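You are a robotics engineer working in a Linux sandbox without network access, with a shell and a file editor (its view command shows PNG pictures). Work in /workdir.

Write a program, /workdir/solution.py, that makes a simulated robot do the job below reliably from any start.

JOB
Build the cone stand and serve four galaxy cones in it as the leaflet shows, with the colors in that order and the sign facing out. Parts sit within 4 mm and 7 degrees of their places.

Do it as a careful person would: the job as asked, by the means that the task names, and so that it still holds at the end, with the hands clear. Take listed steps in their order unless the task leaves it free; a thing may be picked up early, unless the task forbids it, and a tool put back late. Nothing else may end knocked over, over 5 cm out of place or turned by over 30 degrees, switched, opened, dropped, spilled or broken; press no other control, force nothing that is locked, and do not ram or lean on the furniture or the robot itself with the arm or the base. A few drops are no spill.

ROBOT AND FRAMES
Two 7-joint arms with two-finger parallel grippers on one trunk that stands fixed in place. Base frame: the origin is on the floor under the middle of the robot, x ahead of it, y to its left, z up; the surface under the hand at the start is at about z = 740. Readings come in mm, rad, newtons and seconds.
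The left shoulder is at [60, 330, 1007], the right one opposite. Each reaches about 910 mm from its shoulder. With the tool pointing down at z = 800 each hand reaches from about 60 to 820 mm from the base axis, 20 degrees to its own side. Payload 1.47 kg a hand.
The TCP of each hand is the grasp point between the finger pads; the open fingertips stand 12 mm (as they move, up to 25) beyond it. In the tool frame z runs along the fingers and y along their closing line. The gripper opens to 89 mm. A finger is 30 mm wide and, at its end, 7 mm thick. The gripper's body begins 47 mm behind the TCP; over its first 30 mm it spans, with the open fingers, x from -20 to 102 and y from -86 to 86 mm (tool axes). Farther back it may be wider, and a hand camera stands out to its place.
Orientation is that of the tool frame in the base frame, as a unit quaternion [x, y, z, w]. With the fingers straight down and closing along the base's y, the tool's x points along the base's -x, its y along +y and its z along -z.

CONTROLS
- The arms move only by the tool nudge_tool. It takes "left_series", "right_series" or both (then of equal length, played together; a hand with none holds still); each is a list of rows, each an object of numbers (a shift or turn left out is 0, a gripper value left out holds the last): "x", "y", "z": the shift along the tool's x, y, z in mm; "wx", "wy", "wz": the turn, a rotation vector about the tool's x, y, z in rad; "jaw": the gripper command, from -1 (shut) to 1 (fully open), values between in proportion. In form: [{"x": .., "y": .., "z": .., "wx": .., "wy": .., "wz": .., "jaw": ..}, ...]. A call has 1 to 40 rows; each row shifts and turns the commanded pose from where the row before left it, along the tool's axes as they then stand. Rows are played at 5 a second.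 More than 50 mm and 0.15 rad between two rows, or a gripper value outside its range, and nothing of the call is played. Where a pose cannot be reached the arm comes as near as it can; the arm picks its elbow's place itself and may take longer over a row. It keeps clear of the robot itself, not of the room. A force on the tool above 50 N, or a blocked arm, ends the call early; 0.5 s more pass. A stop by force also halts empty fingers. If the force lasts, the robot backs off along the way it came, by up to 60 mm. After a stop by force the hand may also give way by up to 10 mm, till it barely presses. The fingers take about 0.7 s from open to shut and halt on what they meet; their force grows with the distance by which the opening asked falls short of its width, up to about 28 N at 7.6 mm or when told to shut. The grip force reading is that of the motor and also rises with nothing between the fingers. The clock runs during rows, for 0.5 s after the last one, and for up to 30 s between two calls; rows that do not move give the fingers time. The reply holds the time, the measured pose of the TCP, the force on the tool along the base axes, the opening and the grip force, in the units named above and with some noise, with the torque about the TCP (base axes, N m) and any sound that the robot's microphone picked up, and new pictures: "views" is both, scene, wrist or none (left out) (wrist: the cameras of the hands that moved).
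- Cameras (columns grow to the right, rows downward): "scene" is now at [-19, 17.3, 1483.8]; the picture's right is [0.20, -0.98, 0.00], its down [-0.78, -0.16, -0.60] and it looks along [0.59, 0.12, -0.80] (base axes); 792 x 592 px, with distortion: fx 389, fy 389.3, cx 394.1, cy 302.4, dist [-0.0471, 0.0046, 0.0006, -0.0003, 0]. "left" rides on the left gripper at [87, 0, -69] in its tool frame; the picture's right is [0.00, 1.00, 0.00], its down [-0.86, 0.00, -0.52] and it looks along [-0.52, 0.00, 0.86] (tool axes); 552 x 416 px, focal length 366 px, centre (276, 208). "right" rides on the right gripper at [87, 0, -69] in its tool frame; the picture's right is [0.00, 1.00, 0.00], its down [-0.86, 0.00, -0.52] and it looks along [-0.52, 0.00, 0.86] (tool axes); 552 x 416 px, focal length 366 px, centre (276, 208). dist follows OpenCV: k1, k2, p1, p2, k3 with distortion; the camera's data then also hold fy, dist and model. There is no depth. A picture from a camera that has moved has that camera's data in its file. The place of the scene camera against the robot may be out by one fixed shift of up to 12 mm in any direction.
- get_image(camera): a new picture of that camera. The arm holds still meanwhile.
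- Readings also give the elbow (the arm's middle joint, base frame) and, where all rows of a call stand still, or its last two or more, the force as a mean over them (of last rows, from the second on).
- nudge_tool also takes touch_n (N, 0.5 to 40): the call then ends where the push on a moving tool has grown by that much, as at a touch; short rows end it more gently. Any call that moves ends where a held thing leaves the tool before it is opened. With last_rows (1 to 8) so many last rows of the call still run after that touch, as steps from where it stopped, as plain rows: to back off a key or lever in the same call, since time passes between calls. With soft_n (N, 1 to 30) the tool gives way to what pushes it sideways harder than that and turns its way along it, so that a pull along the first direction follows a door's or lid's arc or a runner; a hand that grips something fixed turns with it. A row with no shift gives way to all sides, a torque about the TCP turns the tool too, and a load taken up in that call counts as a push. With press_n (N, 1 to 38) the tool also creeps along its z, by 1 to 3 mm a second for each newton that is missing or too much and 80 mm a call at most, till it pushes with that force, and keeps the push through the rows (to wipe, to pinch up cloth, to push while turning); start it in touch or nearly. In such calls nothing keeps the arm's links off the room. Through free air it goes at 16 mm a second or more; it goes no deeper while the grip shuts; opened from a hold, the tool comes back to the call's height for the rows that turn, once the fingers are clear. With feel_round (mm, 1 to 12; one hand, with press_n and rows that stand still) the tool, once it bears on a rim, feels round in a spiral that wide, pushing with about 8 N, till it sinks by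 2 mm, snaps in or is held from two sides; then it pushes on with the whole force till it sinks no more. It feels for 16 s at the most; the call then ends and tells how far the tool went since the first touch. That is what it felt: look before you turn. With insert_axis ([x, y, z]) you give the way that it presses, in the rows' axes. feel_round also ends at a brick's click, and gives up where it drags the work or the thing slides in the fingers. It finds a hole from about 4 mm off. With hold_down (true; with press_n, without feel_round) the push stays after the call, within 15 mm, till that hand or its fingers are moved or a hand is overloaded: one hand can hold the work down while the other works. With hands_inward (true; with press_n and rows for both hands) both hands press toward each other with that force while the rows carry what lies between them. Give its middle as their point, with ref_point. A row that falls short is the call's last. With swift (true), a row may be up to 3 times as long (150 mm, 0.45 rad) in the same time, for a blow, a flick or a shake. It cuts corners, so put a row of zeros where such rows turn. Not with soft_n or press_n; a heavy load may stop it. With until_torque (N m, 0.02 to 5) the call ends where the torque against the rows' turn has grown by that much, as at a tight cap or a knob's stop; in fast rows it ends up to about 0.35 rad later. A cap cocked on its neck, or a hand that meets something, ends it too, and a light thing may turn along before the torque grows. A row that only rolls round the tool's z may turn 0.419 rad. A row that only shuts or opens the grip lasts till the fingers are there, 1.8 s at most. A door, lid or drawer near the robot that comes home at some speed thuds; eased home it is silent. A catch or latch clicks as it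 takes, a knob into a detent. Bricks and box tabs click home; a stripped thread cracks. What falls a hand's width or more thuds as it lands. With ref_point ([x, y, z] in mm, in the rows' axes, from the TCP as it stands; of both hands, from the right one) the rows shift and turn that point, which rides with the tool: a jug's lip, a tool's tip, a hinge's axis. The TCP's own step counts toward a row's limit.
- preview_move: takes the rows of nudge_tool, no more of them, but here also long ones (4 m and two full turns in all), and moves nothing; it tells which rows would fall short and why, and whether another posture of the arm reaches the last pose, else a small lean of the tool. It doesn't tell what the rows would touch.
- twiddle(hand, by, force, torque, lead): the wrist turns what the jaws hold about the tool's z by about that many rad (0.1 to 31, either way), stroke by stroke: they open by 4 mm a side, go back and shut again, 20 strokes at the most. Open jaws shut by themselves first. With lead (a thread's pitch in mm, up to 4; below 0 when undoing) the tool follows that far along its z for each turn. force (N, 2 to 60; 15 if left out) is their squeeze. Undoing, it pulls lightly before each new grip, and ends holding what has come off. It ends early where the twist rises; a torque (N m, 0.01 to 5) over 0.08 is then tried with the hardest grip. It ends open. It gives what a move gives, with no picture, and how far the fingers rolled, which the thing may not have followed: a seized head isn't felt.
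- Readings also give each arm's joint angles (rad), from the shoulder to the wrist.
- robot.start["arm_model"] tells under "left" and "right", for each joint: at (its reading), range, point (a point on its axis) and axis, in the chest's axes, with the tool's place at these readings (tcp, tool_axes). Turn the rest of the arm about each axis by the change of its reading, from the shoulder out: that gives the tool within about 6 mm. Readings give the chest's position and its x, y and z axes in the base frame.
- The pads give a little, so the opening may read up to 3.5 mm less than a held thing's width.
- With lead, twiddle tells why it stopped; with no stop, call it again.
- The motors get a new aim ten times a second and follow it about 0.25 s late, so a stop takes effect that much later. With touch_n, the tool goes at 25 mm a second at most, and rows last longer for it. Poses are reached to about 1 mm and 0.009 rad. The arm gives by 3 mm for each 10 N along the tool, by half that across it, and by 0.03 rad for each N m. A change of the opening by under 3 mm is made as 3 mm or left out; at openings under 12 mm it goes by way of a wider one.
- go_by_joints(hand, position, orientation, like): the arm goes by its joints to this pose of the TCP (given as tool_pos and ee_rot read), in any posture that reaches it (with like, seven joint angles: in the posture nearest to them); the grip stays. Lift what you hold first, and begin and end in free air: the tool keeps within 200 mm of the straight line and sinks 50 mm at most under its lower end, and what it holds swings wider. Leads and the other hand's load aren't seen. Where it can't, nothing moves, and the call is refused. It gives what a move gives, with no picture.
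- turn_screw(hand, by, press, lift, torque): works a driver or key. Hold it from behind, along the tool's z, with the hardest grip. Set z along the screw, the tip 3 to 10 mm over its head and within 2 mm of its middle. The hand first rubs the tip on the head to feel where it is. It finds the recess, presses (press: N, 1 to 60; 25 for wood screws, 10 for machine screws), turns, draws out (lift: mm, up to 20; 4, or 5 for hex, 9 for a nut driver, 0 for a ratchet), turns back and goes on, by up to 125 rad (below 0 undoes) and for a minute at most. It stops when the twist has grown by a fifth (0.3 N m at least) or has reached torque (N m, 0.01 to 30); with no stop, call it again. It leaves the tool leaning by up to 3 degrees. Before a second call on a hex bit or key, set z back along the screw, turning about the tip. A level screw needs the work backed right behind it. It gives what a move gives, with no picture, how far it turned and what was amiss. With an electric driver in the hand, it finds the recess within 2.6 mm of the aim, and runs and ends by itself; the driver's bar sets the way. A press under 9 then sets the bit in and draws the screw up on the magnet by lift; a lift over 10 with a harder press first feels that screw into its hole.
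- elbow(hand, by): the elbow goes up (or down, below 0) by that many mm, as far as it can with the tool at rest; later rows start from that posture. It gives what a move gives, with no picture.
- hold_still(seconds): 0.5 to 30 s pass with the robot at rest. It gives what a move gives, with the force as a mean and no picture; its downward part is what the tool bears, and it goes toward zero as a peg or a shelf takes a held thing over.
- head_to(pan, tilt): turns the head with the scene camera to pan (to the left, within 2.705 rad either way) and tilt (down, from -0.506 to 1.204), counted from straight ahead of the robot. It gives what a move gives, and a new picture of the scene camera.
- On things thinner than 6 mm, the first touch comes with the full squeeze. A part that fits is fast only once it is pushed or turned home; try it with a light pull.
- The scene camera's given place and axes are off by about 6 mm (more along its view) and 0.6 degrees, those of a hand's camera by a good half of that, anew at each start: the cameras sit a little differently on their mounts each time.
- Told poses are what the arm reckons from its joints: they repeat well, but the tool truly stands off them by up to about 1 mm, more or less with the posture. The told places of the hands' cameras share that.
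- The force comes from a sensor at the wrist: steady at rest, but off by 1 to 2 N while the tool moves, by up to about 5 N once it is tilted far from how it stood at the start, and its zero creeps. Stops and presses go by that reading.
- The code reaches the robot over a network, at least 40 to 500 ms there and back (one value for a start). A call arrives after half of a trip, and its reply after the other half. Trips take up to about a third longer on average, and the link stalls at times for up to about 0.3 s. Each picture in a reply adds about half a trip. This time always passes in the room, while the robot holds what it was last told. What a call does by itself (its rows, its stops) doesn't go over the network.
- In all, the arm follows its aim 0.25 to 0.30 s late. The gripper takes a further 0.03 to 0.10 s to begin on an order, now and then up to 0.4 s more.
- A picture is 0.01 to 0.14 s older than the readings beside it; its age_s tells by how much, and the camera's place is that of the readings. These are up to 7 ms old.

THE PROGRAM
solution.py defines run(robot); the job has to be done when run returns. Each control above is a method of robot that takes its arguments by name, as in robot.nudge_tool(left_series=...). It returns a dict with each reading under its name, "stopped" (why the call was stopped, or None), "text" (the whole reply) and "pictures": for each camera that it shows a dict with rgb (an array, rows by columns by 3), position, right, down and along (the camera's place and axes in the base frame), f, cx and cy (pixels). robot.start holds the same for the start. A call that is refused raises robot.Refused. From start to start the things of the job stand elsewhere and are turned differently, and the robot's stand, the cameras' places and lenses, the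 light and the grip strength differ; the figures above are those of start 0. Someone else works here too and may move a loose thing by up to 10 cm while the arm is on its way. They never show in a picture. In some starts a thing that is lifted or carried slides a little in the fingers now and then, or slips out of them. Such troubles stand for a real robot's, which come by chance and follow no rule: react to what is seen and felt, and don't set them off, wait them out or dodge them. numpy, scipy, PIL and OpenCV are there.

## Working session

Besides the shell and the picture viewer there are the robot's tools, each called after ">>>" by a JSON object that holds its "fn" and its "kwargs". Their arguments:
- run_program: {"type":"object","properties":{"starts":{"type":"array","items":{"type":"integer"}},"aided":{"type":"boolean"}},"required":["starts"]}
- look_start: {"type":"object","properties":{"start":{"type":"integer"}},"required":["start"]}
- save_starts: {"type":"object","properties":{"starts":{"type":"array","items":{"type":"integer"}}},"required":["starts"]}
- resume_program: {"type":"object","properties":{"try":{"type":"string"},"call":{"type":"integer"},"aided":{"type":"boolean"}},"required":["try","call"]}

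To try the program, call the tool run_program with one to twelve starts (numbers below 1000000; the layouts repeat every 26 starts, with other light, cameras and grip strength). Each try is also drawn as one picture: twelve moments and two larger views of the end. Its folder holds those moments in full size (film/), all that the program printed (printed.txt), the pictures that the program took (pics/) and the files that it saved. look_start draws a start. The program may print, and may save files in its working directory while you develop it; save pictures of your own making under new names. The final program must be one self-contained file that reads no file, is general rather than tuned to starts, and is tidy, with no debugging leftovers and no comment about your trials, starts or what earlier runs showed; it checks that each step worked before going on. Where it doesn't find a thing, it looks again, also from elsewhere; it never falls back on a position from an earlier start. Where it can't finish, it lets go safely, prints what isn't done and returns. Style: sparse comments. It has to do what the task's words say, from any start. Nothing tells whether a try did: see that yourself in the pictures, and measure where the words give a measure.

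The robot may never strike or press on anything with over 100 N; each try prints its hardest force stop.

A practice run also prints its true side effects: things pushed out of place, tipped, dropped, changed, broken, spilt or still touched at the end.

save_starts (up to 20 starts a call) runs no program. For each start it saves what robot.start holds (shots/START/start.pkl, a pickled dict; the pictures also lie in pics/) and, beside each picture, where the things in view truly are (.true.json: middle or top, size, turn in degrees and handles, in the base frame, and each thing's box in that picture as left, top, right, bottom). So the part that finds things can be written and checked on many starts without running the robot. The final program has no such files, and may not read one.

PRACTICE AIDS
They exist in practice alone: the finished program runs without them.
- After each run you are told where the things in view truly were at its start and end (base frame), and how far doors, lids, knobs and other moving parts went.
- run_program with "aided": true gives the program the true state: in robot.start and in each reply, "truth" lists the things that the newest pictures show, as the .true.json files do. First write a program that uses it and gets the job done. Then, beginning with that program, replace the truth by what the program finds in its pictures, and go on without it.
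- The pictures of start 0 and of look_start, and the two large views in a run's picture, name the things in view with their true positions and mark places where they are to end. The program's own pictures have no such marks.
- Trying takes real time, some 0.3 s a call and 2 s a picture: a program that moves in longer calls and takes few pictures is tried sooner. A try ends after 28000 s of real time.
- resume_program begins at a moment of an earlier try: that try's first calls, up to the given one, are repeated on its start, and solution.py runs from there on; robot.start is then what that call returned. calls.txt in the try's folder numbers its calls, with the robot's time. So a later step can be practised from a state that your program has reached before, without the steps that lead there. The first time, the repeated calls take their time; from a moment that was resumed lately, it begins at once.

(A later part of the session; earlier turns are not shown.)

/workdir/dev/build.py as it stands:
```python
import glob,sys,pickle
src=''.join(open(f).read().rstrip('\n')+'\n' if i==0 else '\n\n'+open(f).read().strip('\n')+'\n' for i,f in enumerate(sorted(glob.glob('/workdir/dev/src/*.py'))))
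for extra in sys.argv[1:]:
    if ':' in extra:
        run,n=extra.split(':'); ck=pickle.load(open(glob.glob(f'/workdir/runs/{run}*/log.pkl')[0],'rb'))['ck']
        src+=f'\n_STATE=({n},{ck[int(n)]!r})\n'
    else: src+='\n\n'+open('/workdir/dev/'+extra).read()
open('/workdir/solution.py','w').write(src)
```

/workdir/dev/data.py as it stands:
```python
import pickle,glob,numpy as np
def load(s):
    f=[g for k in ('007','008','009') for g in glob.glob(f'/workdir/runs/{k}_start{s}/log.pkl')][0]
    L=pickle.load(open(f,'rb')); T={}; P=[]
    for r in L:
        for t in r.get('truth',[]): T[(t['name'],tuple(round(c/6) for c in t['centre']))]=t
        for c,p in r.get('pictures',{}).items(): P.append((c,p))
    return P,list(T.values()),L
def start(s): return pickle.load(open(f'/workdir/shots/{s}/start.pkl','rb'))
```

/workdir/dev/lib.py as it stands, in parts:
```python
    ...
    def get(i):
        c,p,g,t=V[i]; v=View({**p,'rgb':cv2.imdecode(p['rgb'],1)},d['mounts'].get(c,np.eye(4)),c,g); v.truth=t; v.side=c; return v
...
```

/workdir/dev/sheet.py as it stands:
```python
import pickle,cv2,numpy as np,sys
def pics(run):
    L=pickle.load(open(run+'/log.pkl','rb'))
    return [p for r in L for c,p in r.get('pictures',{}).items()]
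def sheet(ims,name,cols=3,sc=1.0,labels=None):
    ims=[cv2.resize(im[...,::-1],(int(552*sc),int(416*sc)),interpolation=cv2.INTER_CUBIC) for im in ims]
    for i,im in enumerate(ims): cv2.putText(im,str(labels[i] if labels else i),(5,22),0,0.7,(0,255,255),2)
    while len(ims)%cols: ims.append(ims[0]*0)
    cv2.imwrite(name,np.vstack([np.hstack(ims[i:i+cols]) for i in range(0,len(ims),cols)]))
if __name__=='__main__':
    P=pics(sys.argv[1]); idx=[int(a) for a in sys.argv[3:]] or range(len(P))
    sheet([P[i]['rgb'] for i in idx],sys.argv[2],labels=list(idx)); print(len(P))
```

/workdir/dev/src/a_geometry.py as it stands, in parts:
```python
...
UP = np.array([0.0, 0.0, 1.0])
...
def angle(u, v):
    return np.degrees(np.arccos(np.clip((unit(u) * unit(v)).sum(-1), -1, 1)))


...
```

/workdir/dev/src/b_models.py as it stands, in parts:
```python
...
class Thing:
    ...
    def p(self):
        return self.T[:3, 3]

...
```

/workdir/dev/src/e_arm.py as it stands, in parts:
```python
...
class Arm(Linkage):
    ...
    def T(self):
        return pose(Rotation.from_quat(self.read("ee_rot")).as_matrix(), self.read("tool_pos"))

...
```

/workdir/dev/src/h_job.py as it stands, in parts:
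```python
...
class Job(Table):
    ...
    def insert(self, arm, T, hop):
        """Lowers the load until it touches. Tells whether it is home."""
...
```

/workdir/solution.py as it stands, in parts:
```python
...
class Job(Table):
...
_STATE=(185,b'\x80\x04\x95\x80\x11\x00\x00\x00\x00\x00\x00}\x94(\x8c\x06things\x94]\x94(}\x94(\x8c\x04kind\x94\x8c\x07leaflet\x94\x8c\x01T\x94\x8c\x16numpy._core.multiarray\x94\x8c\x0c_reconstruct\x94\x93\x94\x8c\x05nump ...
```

```bash
cd /workdir/dev; cat src/f_grips.py src/g_table.py
```

```text
# ---------------------------------------------------------------- grips

LEAST_PLAY, HOVER = 6.0, 24.0
LOOKS = (100.0, 45.0)
# How far a part goes into its seat.
DEPTH = {"sign": 10, "pillar": 9, "rail": 9, "cone": 86, "ball": 9, "wafer": 28}


def pinches(contacts, pitches, depths, best_pitch, offsets=(0,), sides=(np.eye(4),)):
    """Poses of the fingertips in a thing's frame, with their costs. The fingers come down its z axis, pitched about
    their closing line, and pass a contact (x, z, cost) by a depth."""
    return [(side @ shift(x, 0, z) @ turn("y", -pitch) @ turn("x", 180) @ shift(offset, 0, depth),
             cost + abs(pitch - best_pitch) / 30 + (depths[0] - depth) / 3 + abs(offset) / 8)
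            for side, (x, z, cost), pitch, depth, offset in itertools.product(sides, contacts, pitches, depths, offsets)]


class Grips:
    """The ways to hold a kind of thing: the tool's pose in the thing's frame, the width held and a cost. Slight grips
    serve only to bring a thing nearer. spins are the turns that leave the thing as it is, and play is how much wider
    the fingers open to take it."""

    def __init__(self, kind, play, spin, firm, slight=()):
        thing, rows = Thing(kind, np.eye(4)), []
        skin = np.vstack([solid.skin(2.0) for solid in thing.model.solids])
        for i, (tip, cost) in enumerate([*firm, *slight]):
            points = carry(inverse(tip), skin)
            between_pads = points[(np.abs(points[:, 0]) < 15) & (np.abs(points[:, 2] + 20) < 18.5)]
            width = 2 * np.abs(between_pads[:, 1]).max(initial=0)
            T = tip @ shift(z=-fingertip(width))
            if width and thing.gap(carry(T, hand_skin(width + 5))).min() > 0:
                rows.append((T, width, cost, i < len(firm)))
        self.T, self.width, self.cost, self.firm = map(np.array, zip(*rows))
        self.play, self.spins = play, turn("z", np.arange(0, 360, spin))


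GRIPS = {
    "sign": Grips("sign", 36, 360, pinches([(0, 15, 0), (-26, 15, 1), (26, 15, 1)], range(-60, 61, 15), (9,), 0,
                                           sides=turn("z", [0, 180]))),
    "pillar": Grips("pillar", 20, 10, pinches([(0, 27, 0)], range(-60, 91, 15), (11, 6), 0)),
    "rail": Grips("rail", 16, 180, pinches([(0, 0, 0)], range(-30, 31, 15), (9, 2), 0)),
    "cone": Grips("cone", 14, 5, pinches([(0, 53, 0)], range(-135, 136, 15), (11, 6), 0),
                  pinches([(0, 54, 5)], range(-160, 161, 10), (3, 0, -3), 0, (0, 9))
                  + pinches([(0, 25, 3), (0, 0, 4)], range(-150, 151, 15), (8, 4), 0)),
    "ball": Grips("ball", 16, 5, pinches([(0, -11, 0)], range(-60, 61, 10), (7,), 20, (0, 9)),
                  pinches([(0, -8, 3)], range(35, 61, 5), (4, 1, -2), 20, (0, 6, 11))),
    "wafer": Grips("wafer", 18, 10, pinches([(0, 25, 0)], range(-60, 91, 15), (10, 4), 0)),
}


def squeezed(kind, width):
    """The opening to ask for. Cones and wafers would break under the full squeeze."""
    return {"cone": width - 6, "wafer": 8}.get(kind, 0)


def takings(part):
    """The turns under which a grip can be taken, with their costs: rods have two ends, and the sign tips in its
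    holder."""
    spins = GRIPS[part.kind].spins
    if part.kind in TWO_ENDED:
        spins = np.concatenate([spins, turn("x", 180) @ spins])
    if part.kind == "sign":
        leans = np.arange(-18, 19, 2)
        return shift(z=-22) @ turn("x", leans) @ shift(z=22), np.abs(leans) / 2
    return spins, np.zeros(len(spins))


def laid(kind):
    """The poses in which a thing may be put down over the origin."""
    lying = {"cone": shift(z=14) @ turn("y", 78.3), "pillar": shift(z=11) @ turn("y", 90), "sign": shift(z=26),
             "wafer": shift(z=5.5) @ turn("y", 90), "rail": shift(z=4)}
    poses = [*turn("z", np.arange(0, 360, 45)) @ lying[kind]] if kind in lying else []
    poses += [shift(z=-MODELS[kind].skin[:, 2].min())] * (kind in ("ball", "wafer", "pillar"))
    return shift(z=TABLE) @ np.array(poses)


def strain(arm, T):
    """A cost for stretching the arm to each pose."""
    spare = arm.spare(T)
    return np.where((spare > 0) & (T[..., 2, 2] < 0.1), 6 / (2 + np.abs(spare) / 4), np.inf)


def cramp(room):
    """A cost for having so little room round the hand."""
    return np.where(room > 0.7, np.maximum(10 - room, 0) ** 2 / 14, np.inf)


def over_table(poses, gaps):
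    """How far the hand stays above the table, for rows of poses with one opening to a row."""
    corners = np.swapaxes(hand_skin(gaps)[:, HAND_CORNERS], 1, 2)
    return (poses[..., 2, :3] @ corners - SKIN_MARGIN[HAND_CORNERS]).min(-1) + poses[..., 2, 3] - TABLE


def awkwardness(arm, poses, widths, play, things, rise=0.0):
    """A cost for having the hand at each pose, coming or going along its fingers, and holding its width at that
    rise above it. Infinite where that can't be done."""
    widths = np.broadcast_to(widths, len(poses))
    cost = np.maximum(strain(arm, poses), strain(arm, moved(poses, UP * rise)))
    room = np.where(cost < np.inf, np.minimum(over_table(poses[:, None], widths + play)[:, 0], 10), 0)
    checks = [(play, back, 0) for back in (0, 20, *LOOKS)] + [(0, 0, up) for up in (0, *np.arange(rise, 10, -35))]
    for wider, back, up in checks:
        live = room > 0.7
        if live.any():
            at = moved(poses[live], UP * up) @ shift(z=-back)
            room[live] = np.minimum(room[live], hand_room(at, widths[live] + wider, things, 10))
    cost += cramp(room)
    T = poses[cost < np.inf]
    if len(T):
        q, reached = arm.solve(np.concatenate([T, T @ shift(z=-LOOKS[0]), moved(T, UP * max(rise, 20))]))
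        links = np.where(reached, arm.room(q, things), 0).reshape(3, -1).min(0)
        ease = np.maximum(15 - links, 0) / 5 + 0.12 * (q[:len(T), [2, 4, 6]] ** 2).sum(1)
        cost[cost < np.inf] += np.where(links > 0, ease, np.inf)
    return cost


def putting(arm, kind, goal, hold, width, things, rise):
    """The tool's poses that put a held thing at a goal, best first, and their costs."""
    spins = GRIPS[kind].spins
    poses = goal @ spins[::1 + len(spins) // 37] @ hold
    cost = awkwardness(arm, poses, width, 8, things, rise)
    order = np.argsort(cost)[:np.sum(cost < np.inf)]
    return poses[order], cost[order]


def way_out(arm, T, part, width, things):
    """Two poses that take a gripped part from where it rests up into free air, or None."""
    upright = abs(part.axis[2]) > 0.94
    if upright:
        firsts = [part.axis * np.sign(part.axis[2]) * (DEPTH[part.kind] + 6)]
    else:
        firsts = [UP * 12] + [d for length in (15, 30, 50) for d in ring(length, 4, 12)]
    inward = unit((arm.shoulder - T[:3, 3]) * [1, 1, 0])
    points = carry(part.T, part.model.shell)
    least = np.minimum(clearance(points, things), 3) - 1.2
    for first, second in itertools.product(firsts, (UP * 50, UP * 50 + inward * 15, UP * 45 + inward * 40)):
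        offsets = np.vstack([np.linspace(0 * first, first, 8)[1:], np.linspace(first, first + second, 14)[1:]])
        poses = moved(T, offsets)
        if (arm.spare(poses).min() > -1 and (clearance(points + offsets[7 * upright:, None], things) > least).all()
                and hand_room(poses, width, things).min() > 0.3):
            return poses[[6, -1]]
    return None


Taking = collections.namedtuple("Taking", "cost arm part hold width spin")


def best_taking(arms, part, things, seat=None, limit=np.inf):
    """A good way to take a part and, if a seat is given, to put it there. None if there is none below the limit."""
    grips, (spins, fuss), best = GRIPS[part.kind], takings(part), None
    usable = grips.firm | (seat is None)
    holds, widths = grips.T[usable], grips.width[usable]
    poses = part.T @ spins @ holds[:, None]
    own = grips.cost[usable, None] + fuss + part.doubts(poses)
    least = own + cramp(over_table(poses, widths + LEAST_PLAY))
    for arm in sorted(arms, key=lambda arm: np.linalg.norm(arm.shoulder - part.p)):
        bounds, seating = least + strain(arm, poses), {}
        order = np.argsort(bounds, axis=None)[:np.sum(bounds < np.inf)]
        for batch in np.split(order, range(150, len(order), 150)):
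            grip, spin = np.unravel_index(batch[bounds.flat[batch] < limit - 2.5], bounds.shape)
            if not len(grip):
                break
            cost = own[grip, spin] + awkwardness(arm, poses[grip, spin], widths[grip], LEAST_PLAY, things)
            for _ in range(30):
                i = cost.argmin()
                g, held = grip[i], part.at(part.T @ spins[spin[i]])
                if cost[i] >= limit:
                    break
                if seat is not None and g not in seating:
                    ways = putting(arm, part.kind, seat, holds[g], widths[g], things, DEPTH[part.kind] + HOVER)
                    seating[g] = ways[1].min(initial=np.inf)
                total = cost[i] + seating.get(g, 0)
                if total >= limit:
                    cost[grip == g] = np.inf
                elif way_out(arm, held.T @ holds[g], held, widths[g], things) is not None:
                    best, limit = Taking(total, arm, part, holds[g], widths[g], spins[spin[i]]), total
                cost[i] = np.inf
    return best


def viewpoints(arm, target, things, reach, count, tilts=(0, 20, 40)):
    """Tool poses from which the camera sees a thing well, as unlike each other as may be."""
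    ways = grid(np.arange(0, 360, 45), tilts, np.arange(0, 360, 45))
    cameras = (pose(p=target.p) @ turn("z", ways[:, 0]) @ turn("y", -ways[:, 1]) @ turn("x", 180)
               @ turn("z", ways[:, 2]) @ shift(0, 0.08 * reach, -reach))
    T = cameras @ inverse(CAMERA)
    cost = awkwardness(arm, T, OPEN, 0, things) + ways[:, 1] / 40
    points, others = carry(target.T, target.model.core[:16]), [thing for thing in things if thing is not target]
    good = np.flatnonzero(cost < 4)
    if not len(good):
        return []
    T, eyes = T[good], cameras[good, :3, 3]
    rays = points[:, None] + unit(eyes[:, None] - points)[:, :, None] * np.arange(12, 150, 5.0)[:, None]
    cost, chosen = cost[good] + 8 * (clearance(rays, others, 2.0) < 0).any(2).mean(1), []
    for _ in range(count):
        unlike = [np.minimum(angle(T[:, :3, 0], other[:3, 0]) / 35, 2.5) * (target.kind == "base")
                  + np.minimum(angle((other @ CAMERA)[:3, 3] - target.p, eyes - target.p), 35) / 10 for other in chosen]
        chosen.append(T[(cost - np.min(unlike or [0], 0)).argmin()])
    return chosen
# ---------------------------------------------------------------- the table

def pointing(x, y, z, azimuth=0, tilt=0):
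    """The tool pointing down, or tilted outward, with its camera toward the azimuth."""
    return shift(x, y, z) @ turn("z", azimuth) @ turn("y", -tilt) @ turn("x", 180)


def looking_down(x, y, azimuth):
    return shift(x, y, TABLE + 430) @ turn("z", azimuth - 90) @ turn("x", 180) @ inverse(CAMERA)


PARKED = {"left": pointing(260, 640, 1100, 60), "right": pointing(260, -640, 1100, -60)}
SWEEP = {"left": [(380, 540, 15), (580, 660, 15), (800, 620, 10), (800, 430, 0), (620, 400, 0), (640, 170, 0),
                  (380, 250, 0)],
         "right": [(400, -330, 0), (600, -340, 0), (810, -300, 0), (780, -130, 10), (610, -50, 15), (380, -40, 15)]}
COUNTS = {"leaflet": 1, "base": 1, "rail": 1, "cone board": 1, "topping board": 1, "sign": 1, "wafer": 4, "ball": 4,
          "cone": 4, "pillar": 2}
# Where the parts go on the base, in the leaflet's order.
SEATS = {"sign": [shift(0, SLOT_Y, 25)], "pillar": [shift(x, ROW_Y, 42) for x in PILLAR_X],
         "rail": [shift(0, ROW_Y, 79)],
         **{kind: [shift(x, ROW_Y, z) for x in CONE_X] for kind, z in [("cone", 56.5), ("ball", 127.5), ("wafer", 159.5)]}}
HOLDERS = {"sign": ("topping board", [shift(146, -15, 32) @ turn("z", -90)]),
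           "wafer": ("topping board", [shift(x, -48, 43.5) for x in WAFER_X]),
           "pillar": ("topping board", [shift(x, -48, 51) for x in BLOCK_X]),
           "cone": ("cone board", [shift(x, 50, 63) for x in RACK_X])}
FLIP = turn("z", 180)
SURE = 0.5


class Table:
    """What is known of the things on the table, and the looking that keeps it true."""

    def __init__(self, robot):
        readings = dict(robot.start)
        self.robot, self.arms = robot, [Arm(robot, side, readings) for side in HANDS]
        self.things, self.order, self.maybe = [], None, []

    def all(self, *kinds):
        return [thing for thing in self.things if thing.kind in kinds]

    def the(self, kind):
        return self.all(kind)[0]

    def but(self, *things):
        return [thing for thing in self.things if thing not in things]

    def missing(self):
        return [kind for kind, count in COUNTS.items() if len(self.all(kind)) < count]

    def use(self, arm):
        """Takes the other hand out of the way."""
        for other in self.arms:
            if other is not arm and distance(other.T, PARKED[other.side]) > 20:
                other.travel(PARKED[other.side], self.things)
        return arm

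    def look_from(self, arm, poses):
        self.use(arm).open_to(OPEN)
        views = []
        for T in poses:
            with contextlib.suppress(NoWay):
                arm.travel(T, self.things)
                views.append(arm.look())
        return views

    def look_at(self, target, reach, count):
        """Views of a thing or a place with the hand that is nearer to it."""
        arm = min(self.arms, key=lambda arm: np.linalg.norm(arm.shoulder - target.p))
        return self.look_from(arm, viewpoints(arm, target, self.things, reach, count))

    def sweep(self, aside=(0, 0, 0)):
        return [view for arm in self.arms
                for view in self.look_from(arm, [looking_down(*spot) for spot in np.add(SWEEP[arm.side], aside)])]

    def survey(self):
        """Looks the whole table over, and measures each hand camera's place against the base."""
        for arm in self.arms:
            arm.swing(PARKED[arm.side])
        scene = View(self.robot.get_image(camera="scene")["pictures"]["scene"], np.eye(4))
        views = self.sweep()
        self.things = (search("leaflet", [scene] + views, [], 1, area=((600, 1000), (-300, 500))))
        base = search("base", views, self.things, 1)[0]
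        base = max((rate(guess, views, self.things) for guess in (base, base.at(base.T @ FLIP))), key=score_of)[0]
        self.things.append(base)
        for arm in self.arms[::-1]:
            views += self.look_from(arm, viewpoints(arm, base, self.things, 340, 4, (10, 25, 40)))
            own = [view for view in views if view.side == arm.side]
            arm.mount, base.T = calibrate(base, own)
            for view in own:
                view.remount(arm.mount)
        self.take_stock(views)
        self.read_leaflet(views)

    def read_leaflet(self, views):
        """The order of the colours in the leaflet's view from above, from left to right as seen from the sign."""
        leaflet = self.the("leaflet")
        readings = []
        for dx, dy in grid(range(-12, 13, 3), range(-9, 10, 3)):
            dots = [tints_on(leaflet, carry(PAGE, ring(6, 1, 8, x + dx, 52 + dy)), views, []) for x in LEAFLET_DOTS]
            if all(len(dot) for dot in dots):
                readings.append(name_colours([np.median(dot, 0) for dot in dots]))
        note("leaflet", *min(readings, key=lambda reading: reading[1]))
        self.order = min(readings, key=lambda reading: reading[1])[0]

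    def guesses(self, kind, views):
        """Where a thing of this kind may be: in its holder, on its seat, or wherever the colours suggest."""
        if kind == "cone board":
            under = [frame(UP, rail.T[:3, 0], [*rail.p[:2], TABLE]) for rail in self.all("rail")]
            return [Thing(kind, T @ way @ shift(y=52)) for T in under for way in (np.eye(4), FLIP)]
        holder, places = HOLDERS.get(kind, (None, []))
        poses = [board.T @ place for board in self.all(holder) for place in places]
        poses += [base.T @ seat for base in self.all("base") for seat in SEATS.get(kind, [])]
        masked = {"ball": ["sign"], "cone": ["ball", "cone board", "rail"], "topping board": ["ball"], "leaflet": [],
                  "base": [], "rail": ["base"]}.get(kind, ["base", "rail", "sign", "wafer", "ball", "cone"])
        lacking = COUNTS[kind] - len(self.all(kind))
        ways = {"base": [np.eye(4), FLIP], "rail": [shift(x) for x in (0, -68, 68)],
                "topping board": [way @ shift(x) for way in (np.eye(4), shift(-20, 40) @ FLIP @ shift(20, -40))
                                  for x in range(-32, 33, 16)]}.get(kind, [np.eye(4)])
        count = 1 if kind in FLAT else 4 + 5 * lacking
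        found = search(kind, views, self.all("leaflet", kind, *masked), count) if kind != "wafer" else []
        return [Thing(kind, T) for T in poses] + [thing.at(thing.T @ way) for thing in found for way in ways]

    def riders(self, thing):
        """What is fixed to a thing, and helps to tell its pose."""
        if thing.kind == "topping board":
            return [Thing(kind, thing.T @ place) for kind in ("sign", "wafer") for place in HOLDERS[kind][1]
                    if all(distance(part.T, thing.T @ place) < 10 for part in self.all(kind)[:1])]
        return []

    def seek(self, kind, views):
        """Adds the things of a kind that the views show and that aren't known yet."""
        rated = [rate(guess, views, self.things, riders=self.riders(guess)) for guess in self.guesses(kind, views)]
        for thing, score in sorted(rated, key=score_of, reverse=True):
            inside = carry(thing.T, thing.model.core)
            clash = [other for other in self.all(kind, *SOLID) if np.mean(other.gap(inside) < -1) > 0.15]
            if len(self.all(kind)) < COUNTS[kind] and score and (kind in FLAT or not clash):
                note("seek", thing, score)
                if score > SURE:
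                    self.things.append(thing)
                elif score > SURE / 2:
                    self.maybe.append(thing)

    def account(self, views):
        """Brings what is known into line with the views."""
        self.maybe = []
        for thing in list(self.things):
            found, score = rate(thing, views, self.but(thing), 3.0)
            note("check", thing, found, score)
            if score is not None and score < 0.7 * SURE:
                self.things.remove(thing)
            elif score_of((found, score)) > SURE:
                thing.T = found.T
        for kind in self.missing():
            self.seek(kind, views)
        balls = self.all("ball")
        tints = [np.median(tints_on(ball, ball.model.core, views, self.but(ball)), 0) if ball.colour is None
                 else [*COLOURS[ball.colour], 0] for ball in balls]
        for ball, name in zip(balls, name_colours(tints)[0] if balls else ()):
            ball.colour = name

    def take_stock(self, views):
        """Accounts for every thing. What the views don't show is looked for from near by, and all over the table."""
        def closer():
            return [view for thing in self.maybe[:3] for view in self.look_at(thing, 260, 2)]

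        for more in (list, closer, self.sweep, closer, lambda: self.sweep((-70, -60, 30)), closer):
            extra = more()
            if extra or more is list:
                views = views + extra
                self.account(views)
            if not self.missing():
                return
        raise Stuck(f"a {self.missing()[0]} could not be found")
```

```bash
cd /workdir/dev; cat src/h_job.py; cat lib.py; cat t_ev.py; ls ../runs
```

```text
# ---------------------------------------------------------------- the job

# Offsets at which a part is tried if it doesn't go straight in, and how coarse they are for each kind.
HOPS = np.vstack([ring(0, 0, 1), ring(1, 0, 6), ring(2.1, 0, 10)])
HOP_SIZE = {"cone": 4.0, "ball": 2.0, "wafer": 1.5}
STANDS_ON = {"ball": "cone", "wafer": "ball"}


class Job(Table):
    arm = None

    def seat(self, kind, slot):
        return self.the("base").T @ SEATS[kind][slot]

    def sitter(self, kind, slot, within=4.0, degrees=7.0):
        """The part that sits on a seat, if one does."""
        seat = self.seat(kind, slot)
        for part in self.all(kind):
            lean = angle(part.axis, seat[:3, 2])
            lean = min(lean, 180 - lean) if kind in TWO_ENDED else lean
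            if kind == "sign":
                lean = max(lean, angle(part.T[:3, 0], seat[:3, 0]))
            if distance(part.T, seat) < within and lean < degrees and part.colour in (None, self.order[slot]):
                return part
        return None

    def open_seats(self):
        return [(kind, slot) for kind in SEATS for slot in range(len(SEATS[kind])) if not self.sitter(kind, slot)]

    def stand(self):
        """The base and what sits fast on it."""
        return [self.the("base"), *filter(None, [self.sitter("rail", 0)])]

    # ------------------------------------------------------------ taking

    def renew(self, thing, views, slack=3.0, hiding=()):
        """Corrects a thing's pose from close views. Tells whether they bear it out."""
        found, score = rate(thing, views, [*self.but(thing), *hiding], slack, reaches=(14, 9, 6, 4, 3, 2))
        note("renew", thing, found, score)
        if score and score > SURE:
            thing.T = found.T
        return score is None or score > SURE

    def take(self, taking):
        arm, part, hold, width = taking.arm, taking.part, taking.spin @ taking.hold, taking.width
        others = self.but(part)
        plays = spaced(LEAST_PLAY, min(GRIPS[part.kind].play, OPEN - width), 3)
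        room = hand_room(np.array([part.T @ hold] * len(plays)), width + plays, others, 4)
        self.arm = self.use(arm)
        arm.open_to(width + plays[room >= min(room[0], 4) - 0.3].max())
        part.failed_grips.append(part.T @ hold)
        arm.travel(part.T @ hold @ shift(z=-LOOKS[0]), self.things)
        views = []
        for back in LOOKS:
            arm.reach(part.T @ hold @ shift(z=-back), 8)
            views.append(arm.look())
            if not self.renew(part, views):
                raise Trouble(f"the {part} is no longer where it was")
        T, held = part.T @ hold, part.at(part.T @ taking.spin)
        way = way_out(arm, T, held, width, others)
        if way is None or hand_room(T, arm.gap, others) < 0:
            part.failed_grips.pop()
            raise Trouble(f"the {part} has to be taken another way")
        try:
            arm.reach(T, 5, touch_n=7)
            arm.open_to(squeezed(part.kind, width))
            note("gripped", part, arm.gap, width)
            if abs(arm.gap - width + 2) > 5 or arm.gap < arm.asked + 1:
                raise Trouble(f"the grip on the {part} failed")
            arm.load = held.at(inverse(arm.T) @ held.T)
            self.things.remove(part)
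            for T in way:
                arm.reach(T, 5, touch_n=20, rough=True)
        except Trouble:
            if arm.load is None:
                self.back_out(arm, width + LEAST_PLAY + 2)
            raise
        self.weigh_up(arm, arm.look())

    def back_out(self, arm, gap, looks=()):
        """Opens the fingers and draws them back, with views on the way."""
        arm.load, start, views = None, arm.T, []
        arm.open_to(min(gap, OPEN))
        for back in looks or LOOKS[1:]:
            arm.slide(start @ shift(z=-back), 7)
            views += [arm.look()] if looks else []
        return views

    def weigh_up(self, arm, view):
        """Measures how the load sits in the fingers, where it may have slid or swung."""
        load = arm.load.at(view.tool @ arm.load.T)
        across = np.abs(arm.load.T[1, :3]) > 0.7
        spread = np.r_[np.where(across, 0.7, 2), np.where(across, 4, 1)]
        best = fit(load, [view], spread, (), (14, 9, 6, 4, 3, 2))
        if best[1] < 0.75:
            slides = [shift(x, 0, z) @ turn("y", swing) for x, z, swing in grid([-6, 0, 6], [-6, 0, 6], [-14, 0, 14])]
            fits = [fit(load.at(view.tool @ slid @ arm.load.T), [view], spread, (), (12, 7, 4, 2)) for slid in slides]
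            best = max([best, *[(thing, share - 0.12, count) for thing, share, count in fits]], key=score_of)
        note("weigh", load, *best[:2])
        if best[1] > 0.45:
            arm.load.T = inverse(view.tool) @ best[0].T

    # ------------------------------------------------------------ putting

    def bring(self, arm, goal, rise):
        """Carries the load to above a goal, turned whichever way suits the arm."""
        poses = putting(arm, arm.load.kind, goal, inverse(arm.load.T), arm.gap, self.things, rise)[0]
        arm.travel(moved(poses[:8], UP * rise), self.things)

    @staticmethod
    def tool_for(arm, goal):
        """The tool's pose that puts the load at the goal with the least turn from the present one."""
        now = arm.carried.T
        if arm.load.kind not in FLAT:
            goal = frame(goal[:3, 2], now[:3, 0], goal[:3, 3])
        elif arm.load.kind == "rail" and goal[:3, 0] @ now[:3, 0] < 0:
            goal = goal @ FLIP
        return goal @ inverse(arm.load.T)

    def sight(self, arm, kind, slot):
        """Looks at the load and at the seat below it, and returns the seat's pose."""
        view = arm.look()
        self.weigh_up(arm, view)
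        base, *riders = self.stand()
        hiding = [*self.but(base, *riders), arm.carried]
        found, share, count = fit(base, [view], (1, 1, 0.01, 0.01, 0.01, 0.3), hiding, (5, 3, 2), riders)
        note("stand", base, found, share, count)
        if count > 150 and share < 0.35:
            raise Trouble("the stand is no longer where it was")
        if count > 60 and share > SURE:
            for thing in [*filter(None, [self.sitter(k, s) for k in SEATS for s in range(len(SEATS[k]))]), base]:
                thing.T = found.T @ inverse(base.T) @ thing.T
        if kind not in STANDS_ON:
            return self.seat(kind, slot)
        below = self.sitter(STANDS_ON[kind], slot)
        if not below or not self.renew(below, [view], 1.0, [arm.carried]):
            raise Trouble(f"the {STANDS_ON[kind]} is no longer on its seat")
        rim = below.T @ shift(z=below.model.skin[:, 2].max())
        seat = self.seat(kind, slot)
        return moved(seat, (rim[:3, 3] - seat[:3, 3]) * [1, 1, 0])

    def put(self, arm, kind, slot):
        depth = DEPTH[kind]
        self.bring(arm, self.seat(kind, slot), depth + HOVER)
        for hops in (HOPS[:1], HOPS[:7], HOPS[7:]):
            T = self.tool_for(arm, self.sight(arm, kind, slot))
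            arm.reach(moved(T, UP * (depth + 7)), 6)
            for hop in hops * HOP_SIZE.get(kind, 1):
                if self.insert(arm, T, hop):
                    return self.release(arm)
            arm.reach(moved(T, UP * (depth + HOVER)), 5, rough=True)
        raise Trouble(f"the {arm.load} doesn't go in")

    def insert(self, arm, T, hop):
        """Lowers the load until it touches. Tells whether it is home."""
        kind, near = arm.load.kind, min(DEPTH[arm.load.kind], 14) + 3
        aim = moved(T, hop)
        if kind == "cone":
            # The tip swings about the hole in the rail.
            pivot = shift(*(T @ arm.load.T @ [0, 0, 15, 1])[:3])
            aim = pivot @ twist(np.r_[0, 0, 0, hop[1], -hop[0], 0] / 72) @ inverse(pivot) @ T
        if DEPTH[kind] > 14 and kind != "cone":
            near = DEPTH[kind] + 3
        stopped = arm.slide(moved(aim, UP * near), 4, touch_n=4)
        stopped = stopped or arm.slide(moved(aim, UP * -2.5), 1.3, touch_n=4)
        short = arm.T[2, 3] - aim[2, 3]
        note("insert", kind, hop[:2], short, bool(stopped), arm.read("force"))
        if short < 3.5:
            return True
        arm.slide(moved(arm.T, UP * max(near - short, 4)), 3)
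        return False

    def release(self, arm):
        """Lets go, and sees whether the part stayed."""
        part = arm.carried
        self.things.append(part)
        views = self.back_out(arm, arm.gap + 10, LOOKS[::-1])
        if not self.renew(part, views):
            raise Trouble(f"the {part} didn't stay where it was put")

    def resting_place(self, arm, seat):
        """A free place on the table for the load, if possible one from which it can be taken to its seat."""
        load, base, hold = arm.load, self.the("base"), inverse(arm.load.T)
        spots = grid(range(360, 720, 30), np.arange(-420, self.the("cone board").p[1], 30), [TABLE + 5])
        room = np.min([thing.gap(spots) for thing in self.things], 0) - load.model.radius
        cost = np.maximum(70 - room, 0) / 8 + sum(np.abs(np.linalg.norm(spots - other.shoulder, axis=1) - 600)
                                                  for other in self.arms) / 150
        best = np.inf, None
        for _ in range(4):
            spot = spots[cost.argmin()]
            cost[np.linalg.norm(spots - spot, axis=1) < 90] = np.inf
            for rest in shift(*spot[:2]) @ laid(load.kind):
                there = putting(arm, load.kind, rest, hold, arm.gap, self.things, HOVER)[1].min(initial=np.inf)
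                if there < best[0] and clearance(carry(rest, load.model.shell) + 9 * UP, self.things).min() > 5:
                    back = best_taking(self.arms, load.at(rest), self.things, seat, min(best[0] - there, 30))
                    best = min(best, (there + (back.cost if back else 40), rest), key=lambda pair: pair[0])
            if best[0] < 22:
                break
        note("rest", best[0])
        if best[1] is None:
            raise Stuck(f"there is no place to put the {load} down")
        return best[1]

    def lay_down(self, arm, seat):
        rest = self.resting_place(arm, seat)
        self.bring(arm, rest, HOVER)
        self.weigh_up(arm, arm.look())
        T = self.tool_for(arm, rest)
        arm.reach(moved(T, UP * 8), 5, rough=True, touch_n=4)
        arm.slide(moved(T, UP * -3), 1.5, touch_n=3)
        self.release(arm)

    # ------------------------------------------------------------ the steps

    def advance(self):
        """Seats one part of the first step that isn't done, or brings one nearer."""
        kind = self.open_seats()[0][0]
        slots = [slot for name, slot in self.open_seats() if name == kind]
        seated = [self.sitter(kind, slot, 25, 30) for slot in range(len(SEATS[kind]))]
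        pairs = [(seated[slot], slot) for slot in slots if seated[slot]] or [
            (part, self.order.index(part.colour) if part.colour else slots[0])
            for part in self.all(kind) if part not in seated]
        pairs.sort(key=lambda pair: min(np.linalg.norm(arm.shoulder - pair[0].p) for arm in self.arms))
        for direct, (part, slot) in itertools.product((True, False), pairs):
            seat = self.seat(kind, slot)
            taking = best_taking(self.arms, part, self.but(part), seat if direct else None)
            if taking:
                note("plan", part, slot, direct, taking.cost, taking.arm.side, taking.width)
                self.take(taking)
                return self.put(taking.arm, kind, slot) if direct else self.lay_down(taking.arm, seat)
        raise Stuck(f"no hand can get at the {pairs[0][0]}")

    def recover(self):
        """Frees the hand in use, and looks round the place where things went wrong."""
        spot = Thing("ball", shift(*self.arm.T[:2, 3], TABLE + 30))
        if self.arm.load:
            self.lay_down(self.arm, self.seat(self.arm.load.kind, 0))
        self.take_stock(self.look_at(spot, 400, 2))

    def inspect(self):
        """Looks the whole stand over."""
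        base = self.the("base")
        self.take_stock([view for x in (-70, 70)
                         for view in self.look_at(Thing("ball", base.T @ shift(x, ROW_Y, 125)), 300, 2)])

    def build(self):
        troubles, inspected, troubled = 0, False, False
        while troubled or not inspected or self.open_seats():
            note("step")
            try:
                if troubled:
                    self.recover()
                    troubled = False
                elif self.open_seats():
                    inspected = False
                    self.advance()
                else:
                    self.inspect()
                    inspected = True
            except Trouble as trouble:
                print(trouble)
                note("trouble", trouble)
                troubles, troubled = troubles + 1, True
                if troubles > 20:
                    raise Stuck("too much has gone wrong")
        self.use(None)


def note(*what):
    pass


def run(robot):
    job = Job(robot)
    job.survey()
    job.build()
import glob,sys,pickle,time
sys.path.insert(0,'/workdir/dev')
for _f in sorted(glob.glob('/workdir/dev/src/*.py')): exec(compile(open(_f).read(),_f,'exec'))
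from data import load,start
from sheet import sheet
def draw(view,things,others=(),sc=2,col=(0,255,0),im=None):
    if im is None: im=cv2.resize(np.clip(view.rgb,0,255).astype(np.uint8),None,fx=sc,fy=sc,interpolation=cv2.INTER_CUBIC)
    for t in things:
        for pts,n,cue in outline(t,view,[o for o in others if o is not t]):
            for u,v in (view.project(pts)+0.5)*sc: 
                if 0<=int(v)<im.shape[0]-1 and 0<=int(u)<im.shape[1]-1: im[int(v):int(v)+2,int(u):int(u)+2]=col
    return im
def run_views(run):
    d=pickle.load(open(glob.glob(f'/workdir/runs/{run}*/log.pkl')[0],'rb')); V=[]; R={}
    for r in d['log']:
        R.update(r)
        for c,p in r.get('pictures',{}).items():
            V.append((c,p,R.get(c+'_finger_gap'),r.get('truth')))
    def get(i):
        c,p,g,t=V[i]; v=View({**p,'rgb':cv2.imdecode(p['rgb'],1)},d['mounts'].get(c,np.eye(4)),c,g); v.truth=t; v.side=c; return v
    return d,get,len(V)
def note(*w): pass
from lib import *
d,get,n=run_views(sys.argv[1]); ims=[]; lab=[]
for a in sys.argv[2:]:
    i=int(a); v=get(i); im=None
    for w,pi,kind,T0,T1,oth in d['ev']:
        if pi==i: im=draw(v,[Thing(kind,T1)],[Thing(*o) for o in oth] if w=='renew' else [],im=im,col=(0,255,0) if w=='weigh' else (0,255,255))
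    ims.append(im if im is not None else v.rgb.astype(np.uint8)); lab.append(a)
sheet(ims,'/tmp/a.png',3,1.1,lab)
002_start1
004_start1
006_start17
007_start0
007_start2
007_start3
008_start1
008_start10
008_start11
008_start12
008_start13
008_start14
008_start4
008_start5
008_start6
008_start7
008_start8
008_start9
009_start15
009_start16
009_start17
009_start18
009_start19
009_start20
009_start21
009_start22
009_start23
009_start24
009_start25
010_start17
011_start7
012_start7
013_start7
014_start7
015_start7
016_start7
017_start7
018_start7
019_start7
020_start10
020_start12
020_start13
020_start2
021_start7
```

```bash
cd /workdir/dev; rm x1.py; cat > h.py <<'EOF'
import pickle,traceback,io,time as _time
class Rec:
    def __init__(s,r): s.r=r; s.start=r.start; s.Refused=r.Refused; s.log=[]; s.n=0; s.t=0
    def __getattr__(s,n):
        def f(**k):
            try: x=getattr(s.r,n)(**k)
            finally: s.n+=1
            y={a:b for a,b in x.items() if a!='text'}; y['call']=(n,k); y['n']=s.n
            if x.get('pictures'):
                y['pictures']={c:{**p,'rgb':cv2.imencode('.jpg',p['rgb'],[1,96])[1]} for c,p in x['pictures'].items()}
                s.npic+=1
            s.log.append(y); s.t=x.get('clock',s.t); return x
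        return f
    npic=0
_R=None;_J=None;_OUT=open('notes.txt','w');_EV=[];_CK={};_STATE=None
def dump_state(J):
    keep={k:v for k,v in J.__dict__.items() if k not in('robot','arms') and not callable(v)}; pool=[]
    def enc(x):
        if isinstance(x,Thing):
            if x not in pool: pool.append(x)
            return ('THING',pool.index(x))
        if isinstance(x,Arm): return ('ARM',J.arms.index(x))
        if isinstance(x,dict): return {k:enc(v) for k,v in x.items()}
        if isinstance(x,list): return [enc(v) for v in x]
        return x
    rest=enc(keep); arms=[enc({k:getattr(a,k) for k in('mount','asked','load')}) for a in J.arms]
    return pickle.dumps({'things':[{k:v for k,v in t.__dict__.items() if k!='model'} for t in pool],'rest':rest,'arms':arms})
def load_state(J,b):
    d=pickle.loads(b); th=[]
    for x in d['things']:
        t=Thing(x['kind'],x['T']); t.__dict__.update(x); th.append(t)
    def dec(x):
        if isinstance(x,tuple) and len(x)==2 and isinstance(x[0],str) and x[0]=='THING': return th[x[1]]
        if isinstance(x,tuple) and len(x)==2 and isinstance(x[0],str) and x[0]=='ARM': return J.arms[x[1]]
        if isinstance(x,dict): return {k:dec(v) for k,v in x.items()}
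        if isinstance(x,list): return [dec(v) for v in x]
        return x
    J.__dict__.update(dec(d['rest']))
    for a,m in zip(J.arms,d['arms']): a.__dict__.update(dec(m))
def _f(x):
    if isinstance(x,Thing): return f'{x}@{x.p.round(0).astype(int).tolist()}'+(f'^{x.T[:3,2].round(2).tolist()}' if x.T[2,2]<.999 else '')
    if isinstance(x,(float,np.floating)): return f'{x:.2f}'
    if isinstance(x,(np.ndarray,tuple)): return str(np.round(x,1).tolist())
    return str(x)
def _true(t):
    nm={'cone':'waffle','ball':f'{t.colour} ice','base':'stand base'}.get(t.kind,t.kind)
    for r in _R.log[::-1]:
        if r.get('truth'):
            c=[x for x in r['truth'] if nm in x['name']]
            if not c: return ''
            x=min(c,key=lambda x:np.linalg.norm(t.p-x['centre']))
            if np.linalg.norm(t.p-x['centre'])>25: return ' err?'
            return f" err{(t.p-x['centre']).round(1).tolist()} tilt{angle(t.axis,UP):.1f}/{x['tilt']}"
    return ''
def note(*w):
    s=f'[{_R.n} p{_R.npic-1} {_R.t:.0f}s] '
    if w[0] in('renew','weigh','check','stand'):
        d=w[2].p-w[1].p; s+=f'{w[0]} {w[1]} {w[2].p.round(1).tolist()} d{d.round(1).tolist()} {angle(w[1].axis,w[2].axis):.1f}deg '+' '.join(map(_f,w[3:]))+_true(w[2])
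        if w[0]=='check' and (w[3] is None or (w[3]>0.62 and np.linalg.norm(d)<1.5)): return
        _EV.append((w[0],_R.npic-1,w[1].kind,w[1].T.copy(),w[2].T.copy(),[(t.kind,t.T.copy(),t.colour) for t in _J.things if t is not w[1]]))
    elif w[0]=='step':
        _CK[_R.n]=dump_state(_J); s+='step '+' '.join(map(_f,w[1:]))
    else: s+=' '.join(map(_f,w))
    _OUT.write(s+'\n'); _OUT.flush()
_run=run
def run(robot):
    global _R,_J
    _R=Rec(robot); t0=_time.process_time()
    init=Job.__init__
    def new_init(s,r):
        global _J
        _J=s; init(s,r)
        if _STATE: _R.n=_STATE[0]; load_state(s,_STATE[1]); s.survey=lambda:None
    Job.__init__=new_init
    try: _run(_R)
    except Exception: print(traceback.format_exc()[-600:]); _OUT.write(traceback.format_exc())
    finally:
        pickle.dump({'log':_R.log,'mounts':{a.side:a.mount for a in _J.arms},'ev':_EV,'ck':_CK,'world':[(t.kind,t.T,t.colour) for t in _J.things]},open('log.pkl','wb'))
        _OUT.write(f'cpu {_time.process_time()-t0:.0f}\n'); _OUT.flush()
EOF
export OMP_NUM_THREADS=1 OPENBLAS_NUM_THREADS=1
python3 build.py h.py; cd /tmp; time python3 -c "
import sys; sys.path.insert(0,'/workdir'); import solution"; cd /workdir/dev; cat t_feas.py; time python3 t_feas.py 7 1
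```

```text
from lib import *
import multiprocessing as mp
WW=pickle.load(open('true_worlds.pkl','rb'))
SE={"sign":[(0,SLOT_Y,25)],"pillar":[(x,ROW_Y,42) for x in PILLAR_X],"rail":[(0,ROW_Y,79)],**{k:[(x,ROW_Y,z) for x in CONE_X] for k,z in (('cone',56.5),('ball',127.5),('wafer',159.5))}}
def one(s):
    W=[Thing(*w) for w in WW[s]]; S=start(s); K=[Linkage(S,h) for h in HANDS]; out=f'{s}:'; t0=time.time()
    for k,h in zip(K,'LR'): k.side=h
    base=[w for w in W if w.kind=='base'][0]
    for kind in SE:
        todo=[w for w in W if w.kind==kind][:len(SE[kind])]; slots=list(range(len(SE[kind]))); out+=f' {kind}'
        while todo:
            best=None
            for p in todo:
                sl=list(COLOURS).index(p.colour) if kind=='ball' else slots[0]; seat=base.T@shift(*SE[kind][sl])
                b=best_taking(K,p,[w for w in W if w is not p],seat,best[0].cost if best else np.inf)
                if b: best=b,seat,sl
            if best: b,seat,sl=best; p=b.part; out+=f' {b.arm.side}{b.cost:.0f}'
            else:
                R=[(best_taking(K,p,[w for w in W if w is not p]),p) for p in todo]; b,p=min(R,key=lambda r:r[0].cost if r[0] else 99)
                sl=list(COLOURS).index(p.colour) if kind=='ball' else slots[0]; seat=base.T@shift(*SE[kind][sl])
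                out+=f' ({b.arm.side}{b.cost:.0f})' if b else f' XX{p.p[:2].round().astype(int)}'
            p.T=seat; todo.remove(p); slots.remove(sl)
    return out+f' {time.time()-t0:.0f}s'
if __name__=='__main__':
    print({k:(len(g.T),g.firm.sum()) for k,g in GRIPS.items()})
    for o in mp.Pool(2).imap(one,[int(a) for a in sys.argv[1:]] or range(26)): print(o,flush=True)
{'sign': (54, np.int64(54)), 'pillar': (22, np.int64(22)), 'rail': (10, np.int64(10)), 'cone': (302, np.int64(37)), 'ball': (80, np.int64(26)), 'wafer': (22, np.int64(22))}
7: sign R5 pillar R0 R1 rail L1 cone L3 L2 L4 L4 ball R9 L9 R9 R13 wafer R0 R0 R1 R1 13s
1: sign R7 pillar R0 L1 rail L1 cone L4 L3 L3 (L18) ball L9 L9 R10 R10 wafer R0 R1 R1 R1 21s
real	0m1.829s
user	0m1.400s
sys	0m0.321s

real	0m23.144s
user	0m35.260s
sys	0m0.811s
```

>>> {"fn": "run_program", "kwargs": {"starts": [7], "aided": true}}

```text
start 7: the program ran to its end; ended at 1259 s after 673 calls; force stops 0; side effects: none; picture: runs/022_start7/film.png
truly, at the start (base frame, mm): cone stand base middle [445.0, 74.0, 749.0], turned -22.0 degrees; galaxy sign middle [797.0, -215.0, 772.0], turned -90.0 degrees; stand pillar middle [628.0, -178.0, 791.0], turned -155.0 degrees; stand pillar middle [741.0, -155.0, 791.0], turned -152.0 degrees; holed rail middle [651.0, 371.0, 764.0], turned 0.0 degrees; waffle cone middle [529.0, 524.0, 754.0], turned -99.0 degrees; blue ice cream ball middle [725.0, -314.0, 762.0], turned 174.0 degrees; wafer roll middle [616.0, -248.0, 783.0], turned -90.0 degrees; waffle cone middle [488.0, 271.0, 754.0], turned 3.0 degrees; pink ice cream ball middle [678.0, 96.0, 762.0], turned 35.0 degrees; wafer roll middle [652.0, -248.0, 783.0], turned -90.0 degrees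; waffle cone middle [615.0, 267.0, 754.0], turned -102.0 degrees; black ice cream ball middle [892.0, -273.0, 762.0], turned 37.0 degrees; wafer roll middle [688.0, -248.0, 783.0], turned -90.0 degrees; waffle cone middle [454.0, 464.0, 762.0], turned -116.0 degrees; purple ice cream ball middle [541.0, -187.0, 771.0], turned 170.0 degrees
truly, at the end (base frame, mm): cone stand base middle [445.0, 74.0, 749.0], turned -22.0 degrees; galaxy sign middle [429.0, 35.0, 774.0], turned -22.0 degrees; stand pillar middle [313.0, 143.0, 791.0], turned -108.0 degrees; stand pillar middle [587.0, 31.0, 791.0], turned -124.0 degrees; holed rail middle [450.0, 87.0, 828.0], turned -22.0 degrees; waffle cone middle [480.0, 74.0, 805.0], turned 143.0 degrees; blue ice cream ball middle [725.0, -314.0, 762.0], turned 174.0 degrees; wafer roll middle [616.0, -248.0, 783.0], turned -90.0 degrees; waffle cone middle [418.0, 101.0, 806.0], turned -47.0 degrees; pink ice cream ball middle [679.0, 11.0, 762.0], turned 35.0 degrees; wafer roll middle [652.0, -248.0, 783.0], turned -90.0 degrees; waffle cone middle [545.0, 48.0, 805.0], turned -22.0 degrees; black ice cream ball middle [892.0, -273.0, 762.0], turned 37.0 degrees; wafer roll middle [688.0, -248.0, 783.0], turned -90.0 degrees; waffle cone middle [355.0, 126.0, 806.0], turned 174.0 degrees; purple ice cream ball middle [544.0, 46.0, 877.0], turned -102.0 degrees
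the pink ball is no longer where it was
Traceback (most recent call last):
  File "solution.py", line 1627, in run
    try: _run(_R)
         ~~~~^^^^
  File "solution.py", line 1550, in run
    job.build()
    ~~~~~~~~~^^
  File "solution.py", line 1526, in build
    self.recover()
    ~~~~~~~~~~~~^^
  File "solution.py", line 1512, in recover
    self.take_stock(self.look_at(spot, 400, 2))
    ~~~~~~~~~~~~~~~^^^^^^^^^^^^^^^^^^^^^^^^^^^^
  File "solution.py", line 1272, in take_stock
    raise Stuck(f"a {self.missing()[0]} could not be found")
<run_path>.Stuck: a cone could not be found
```

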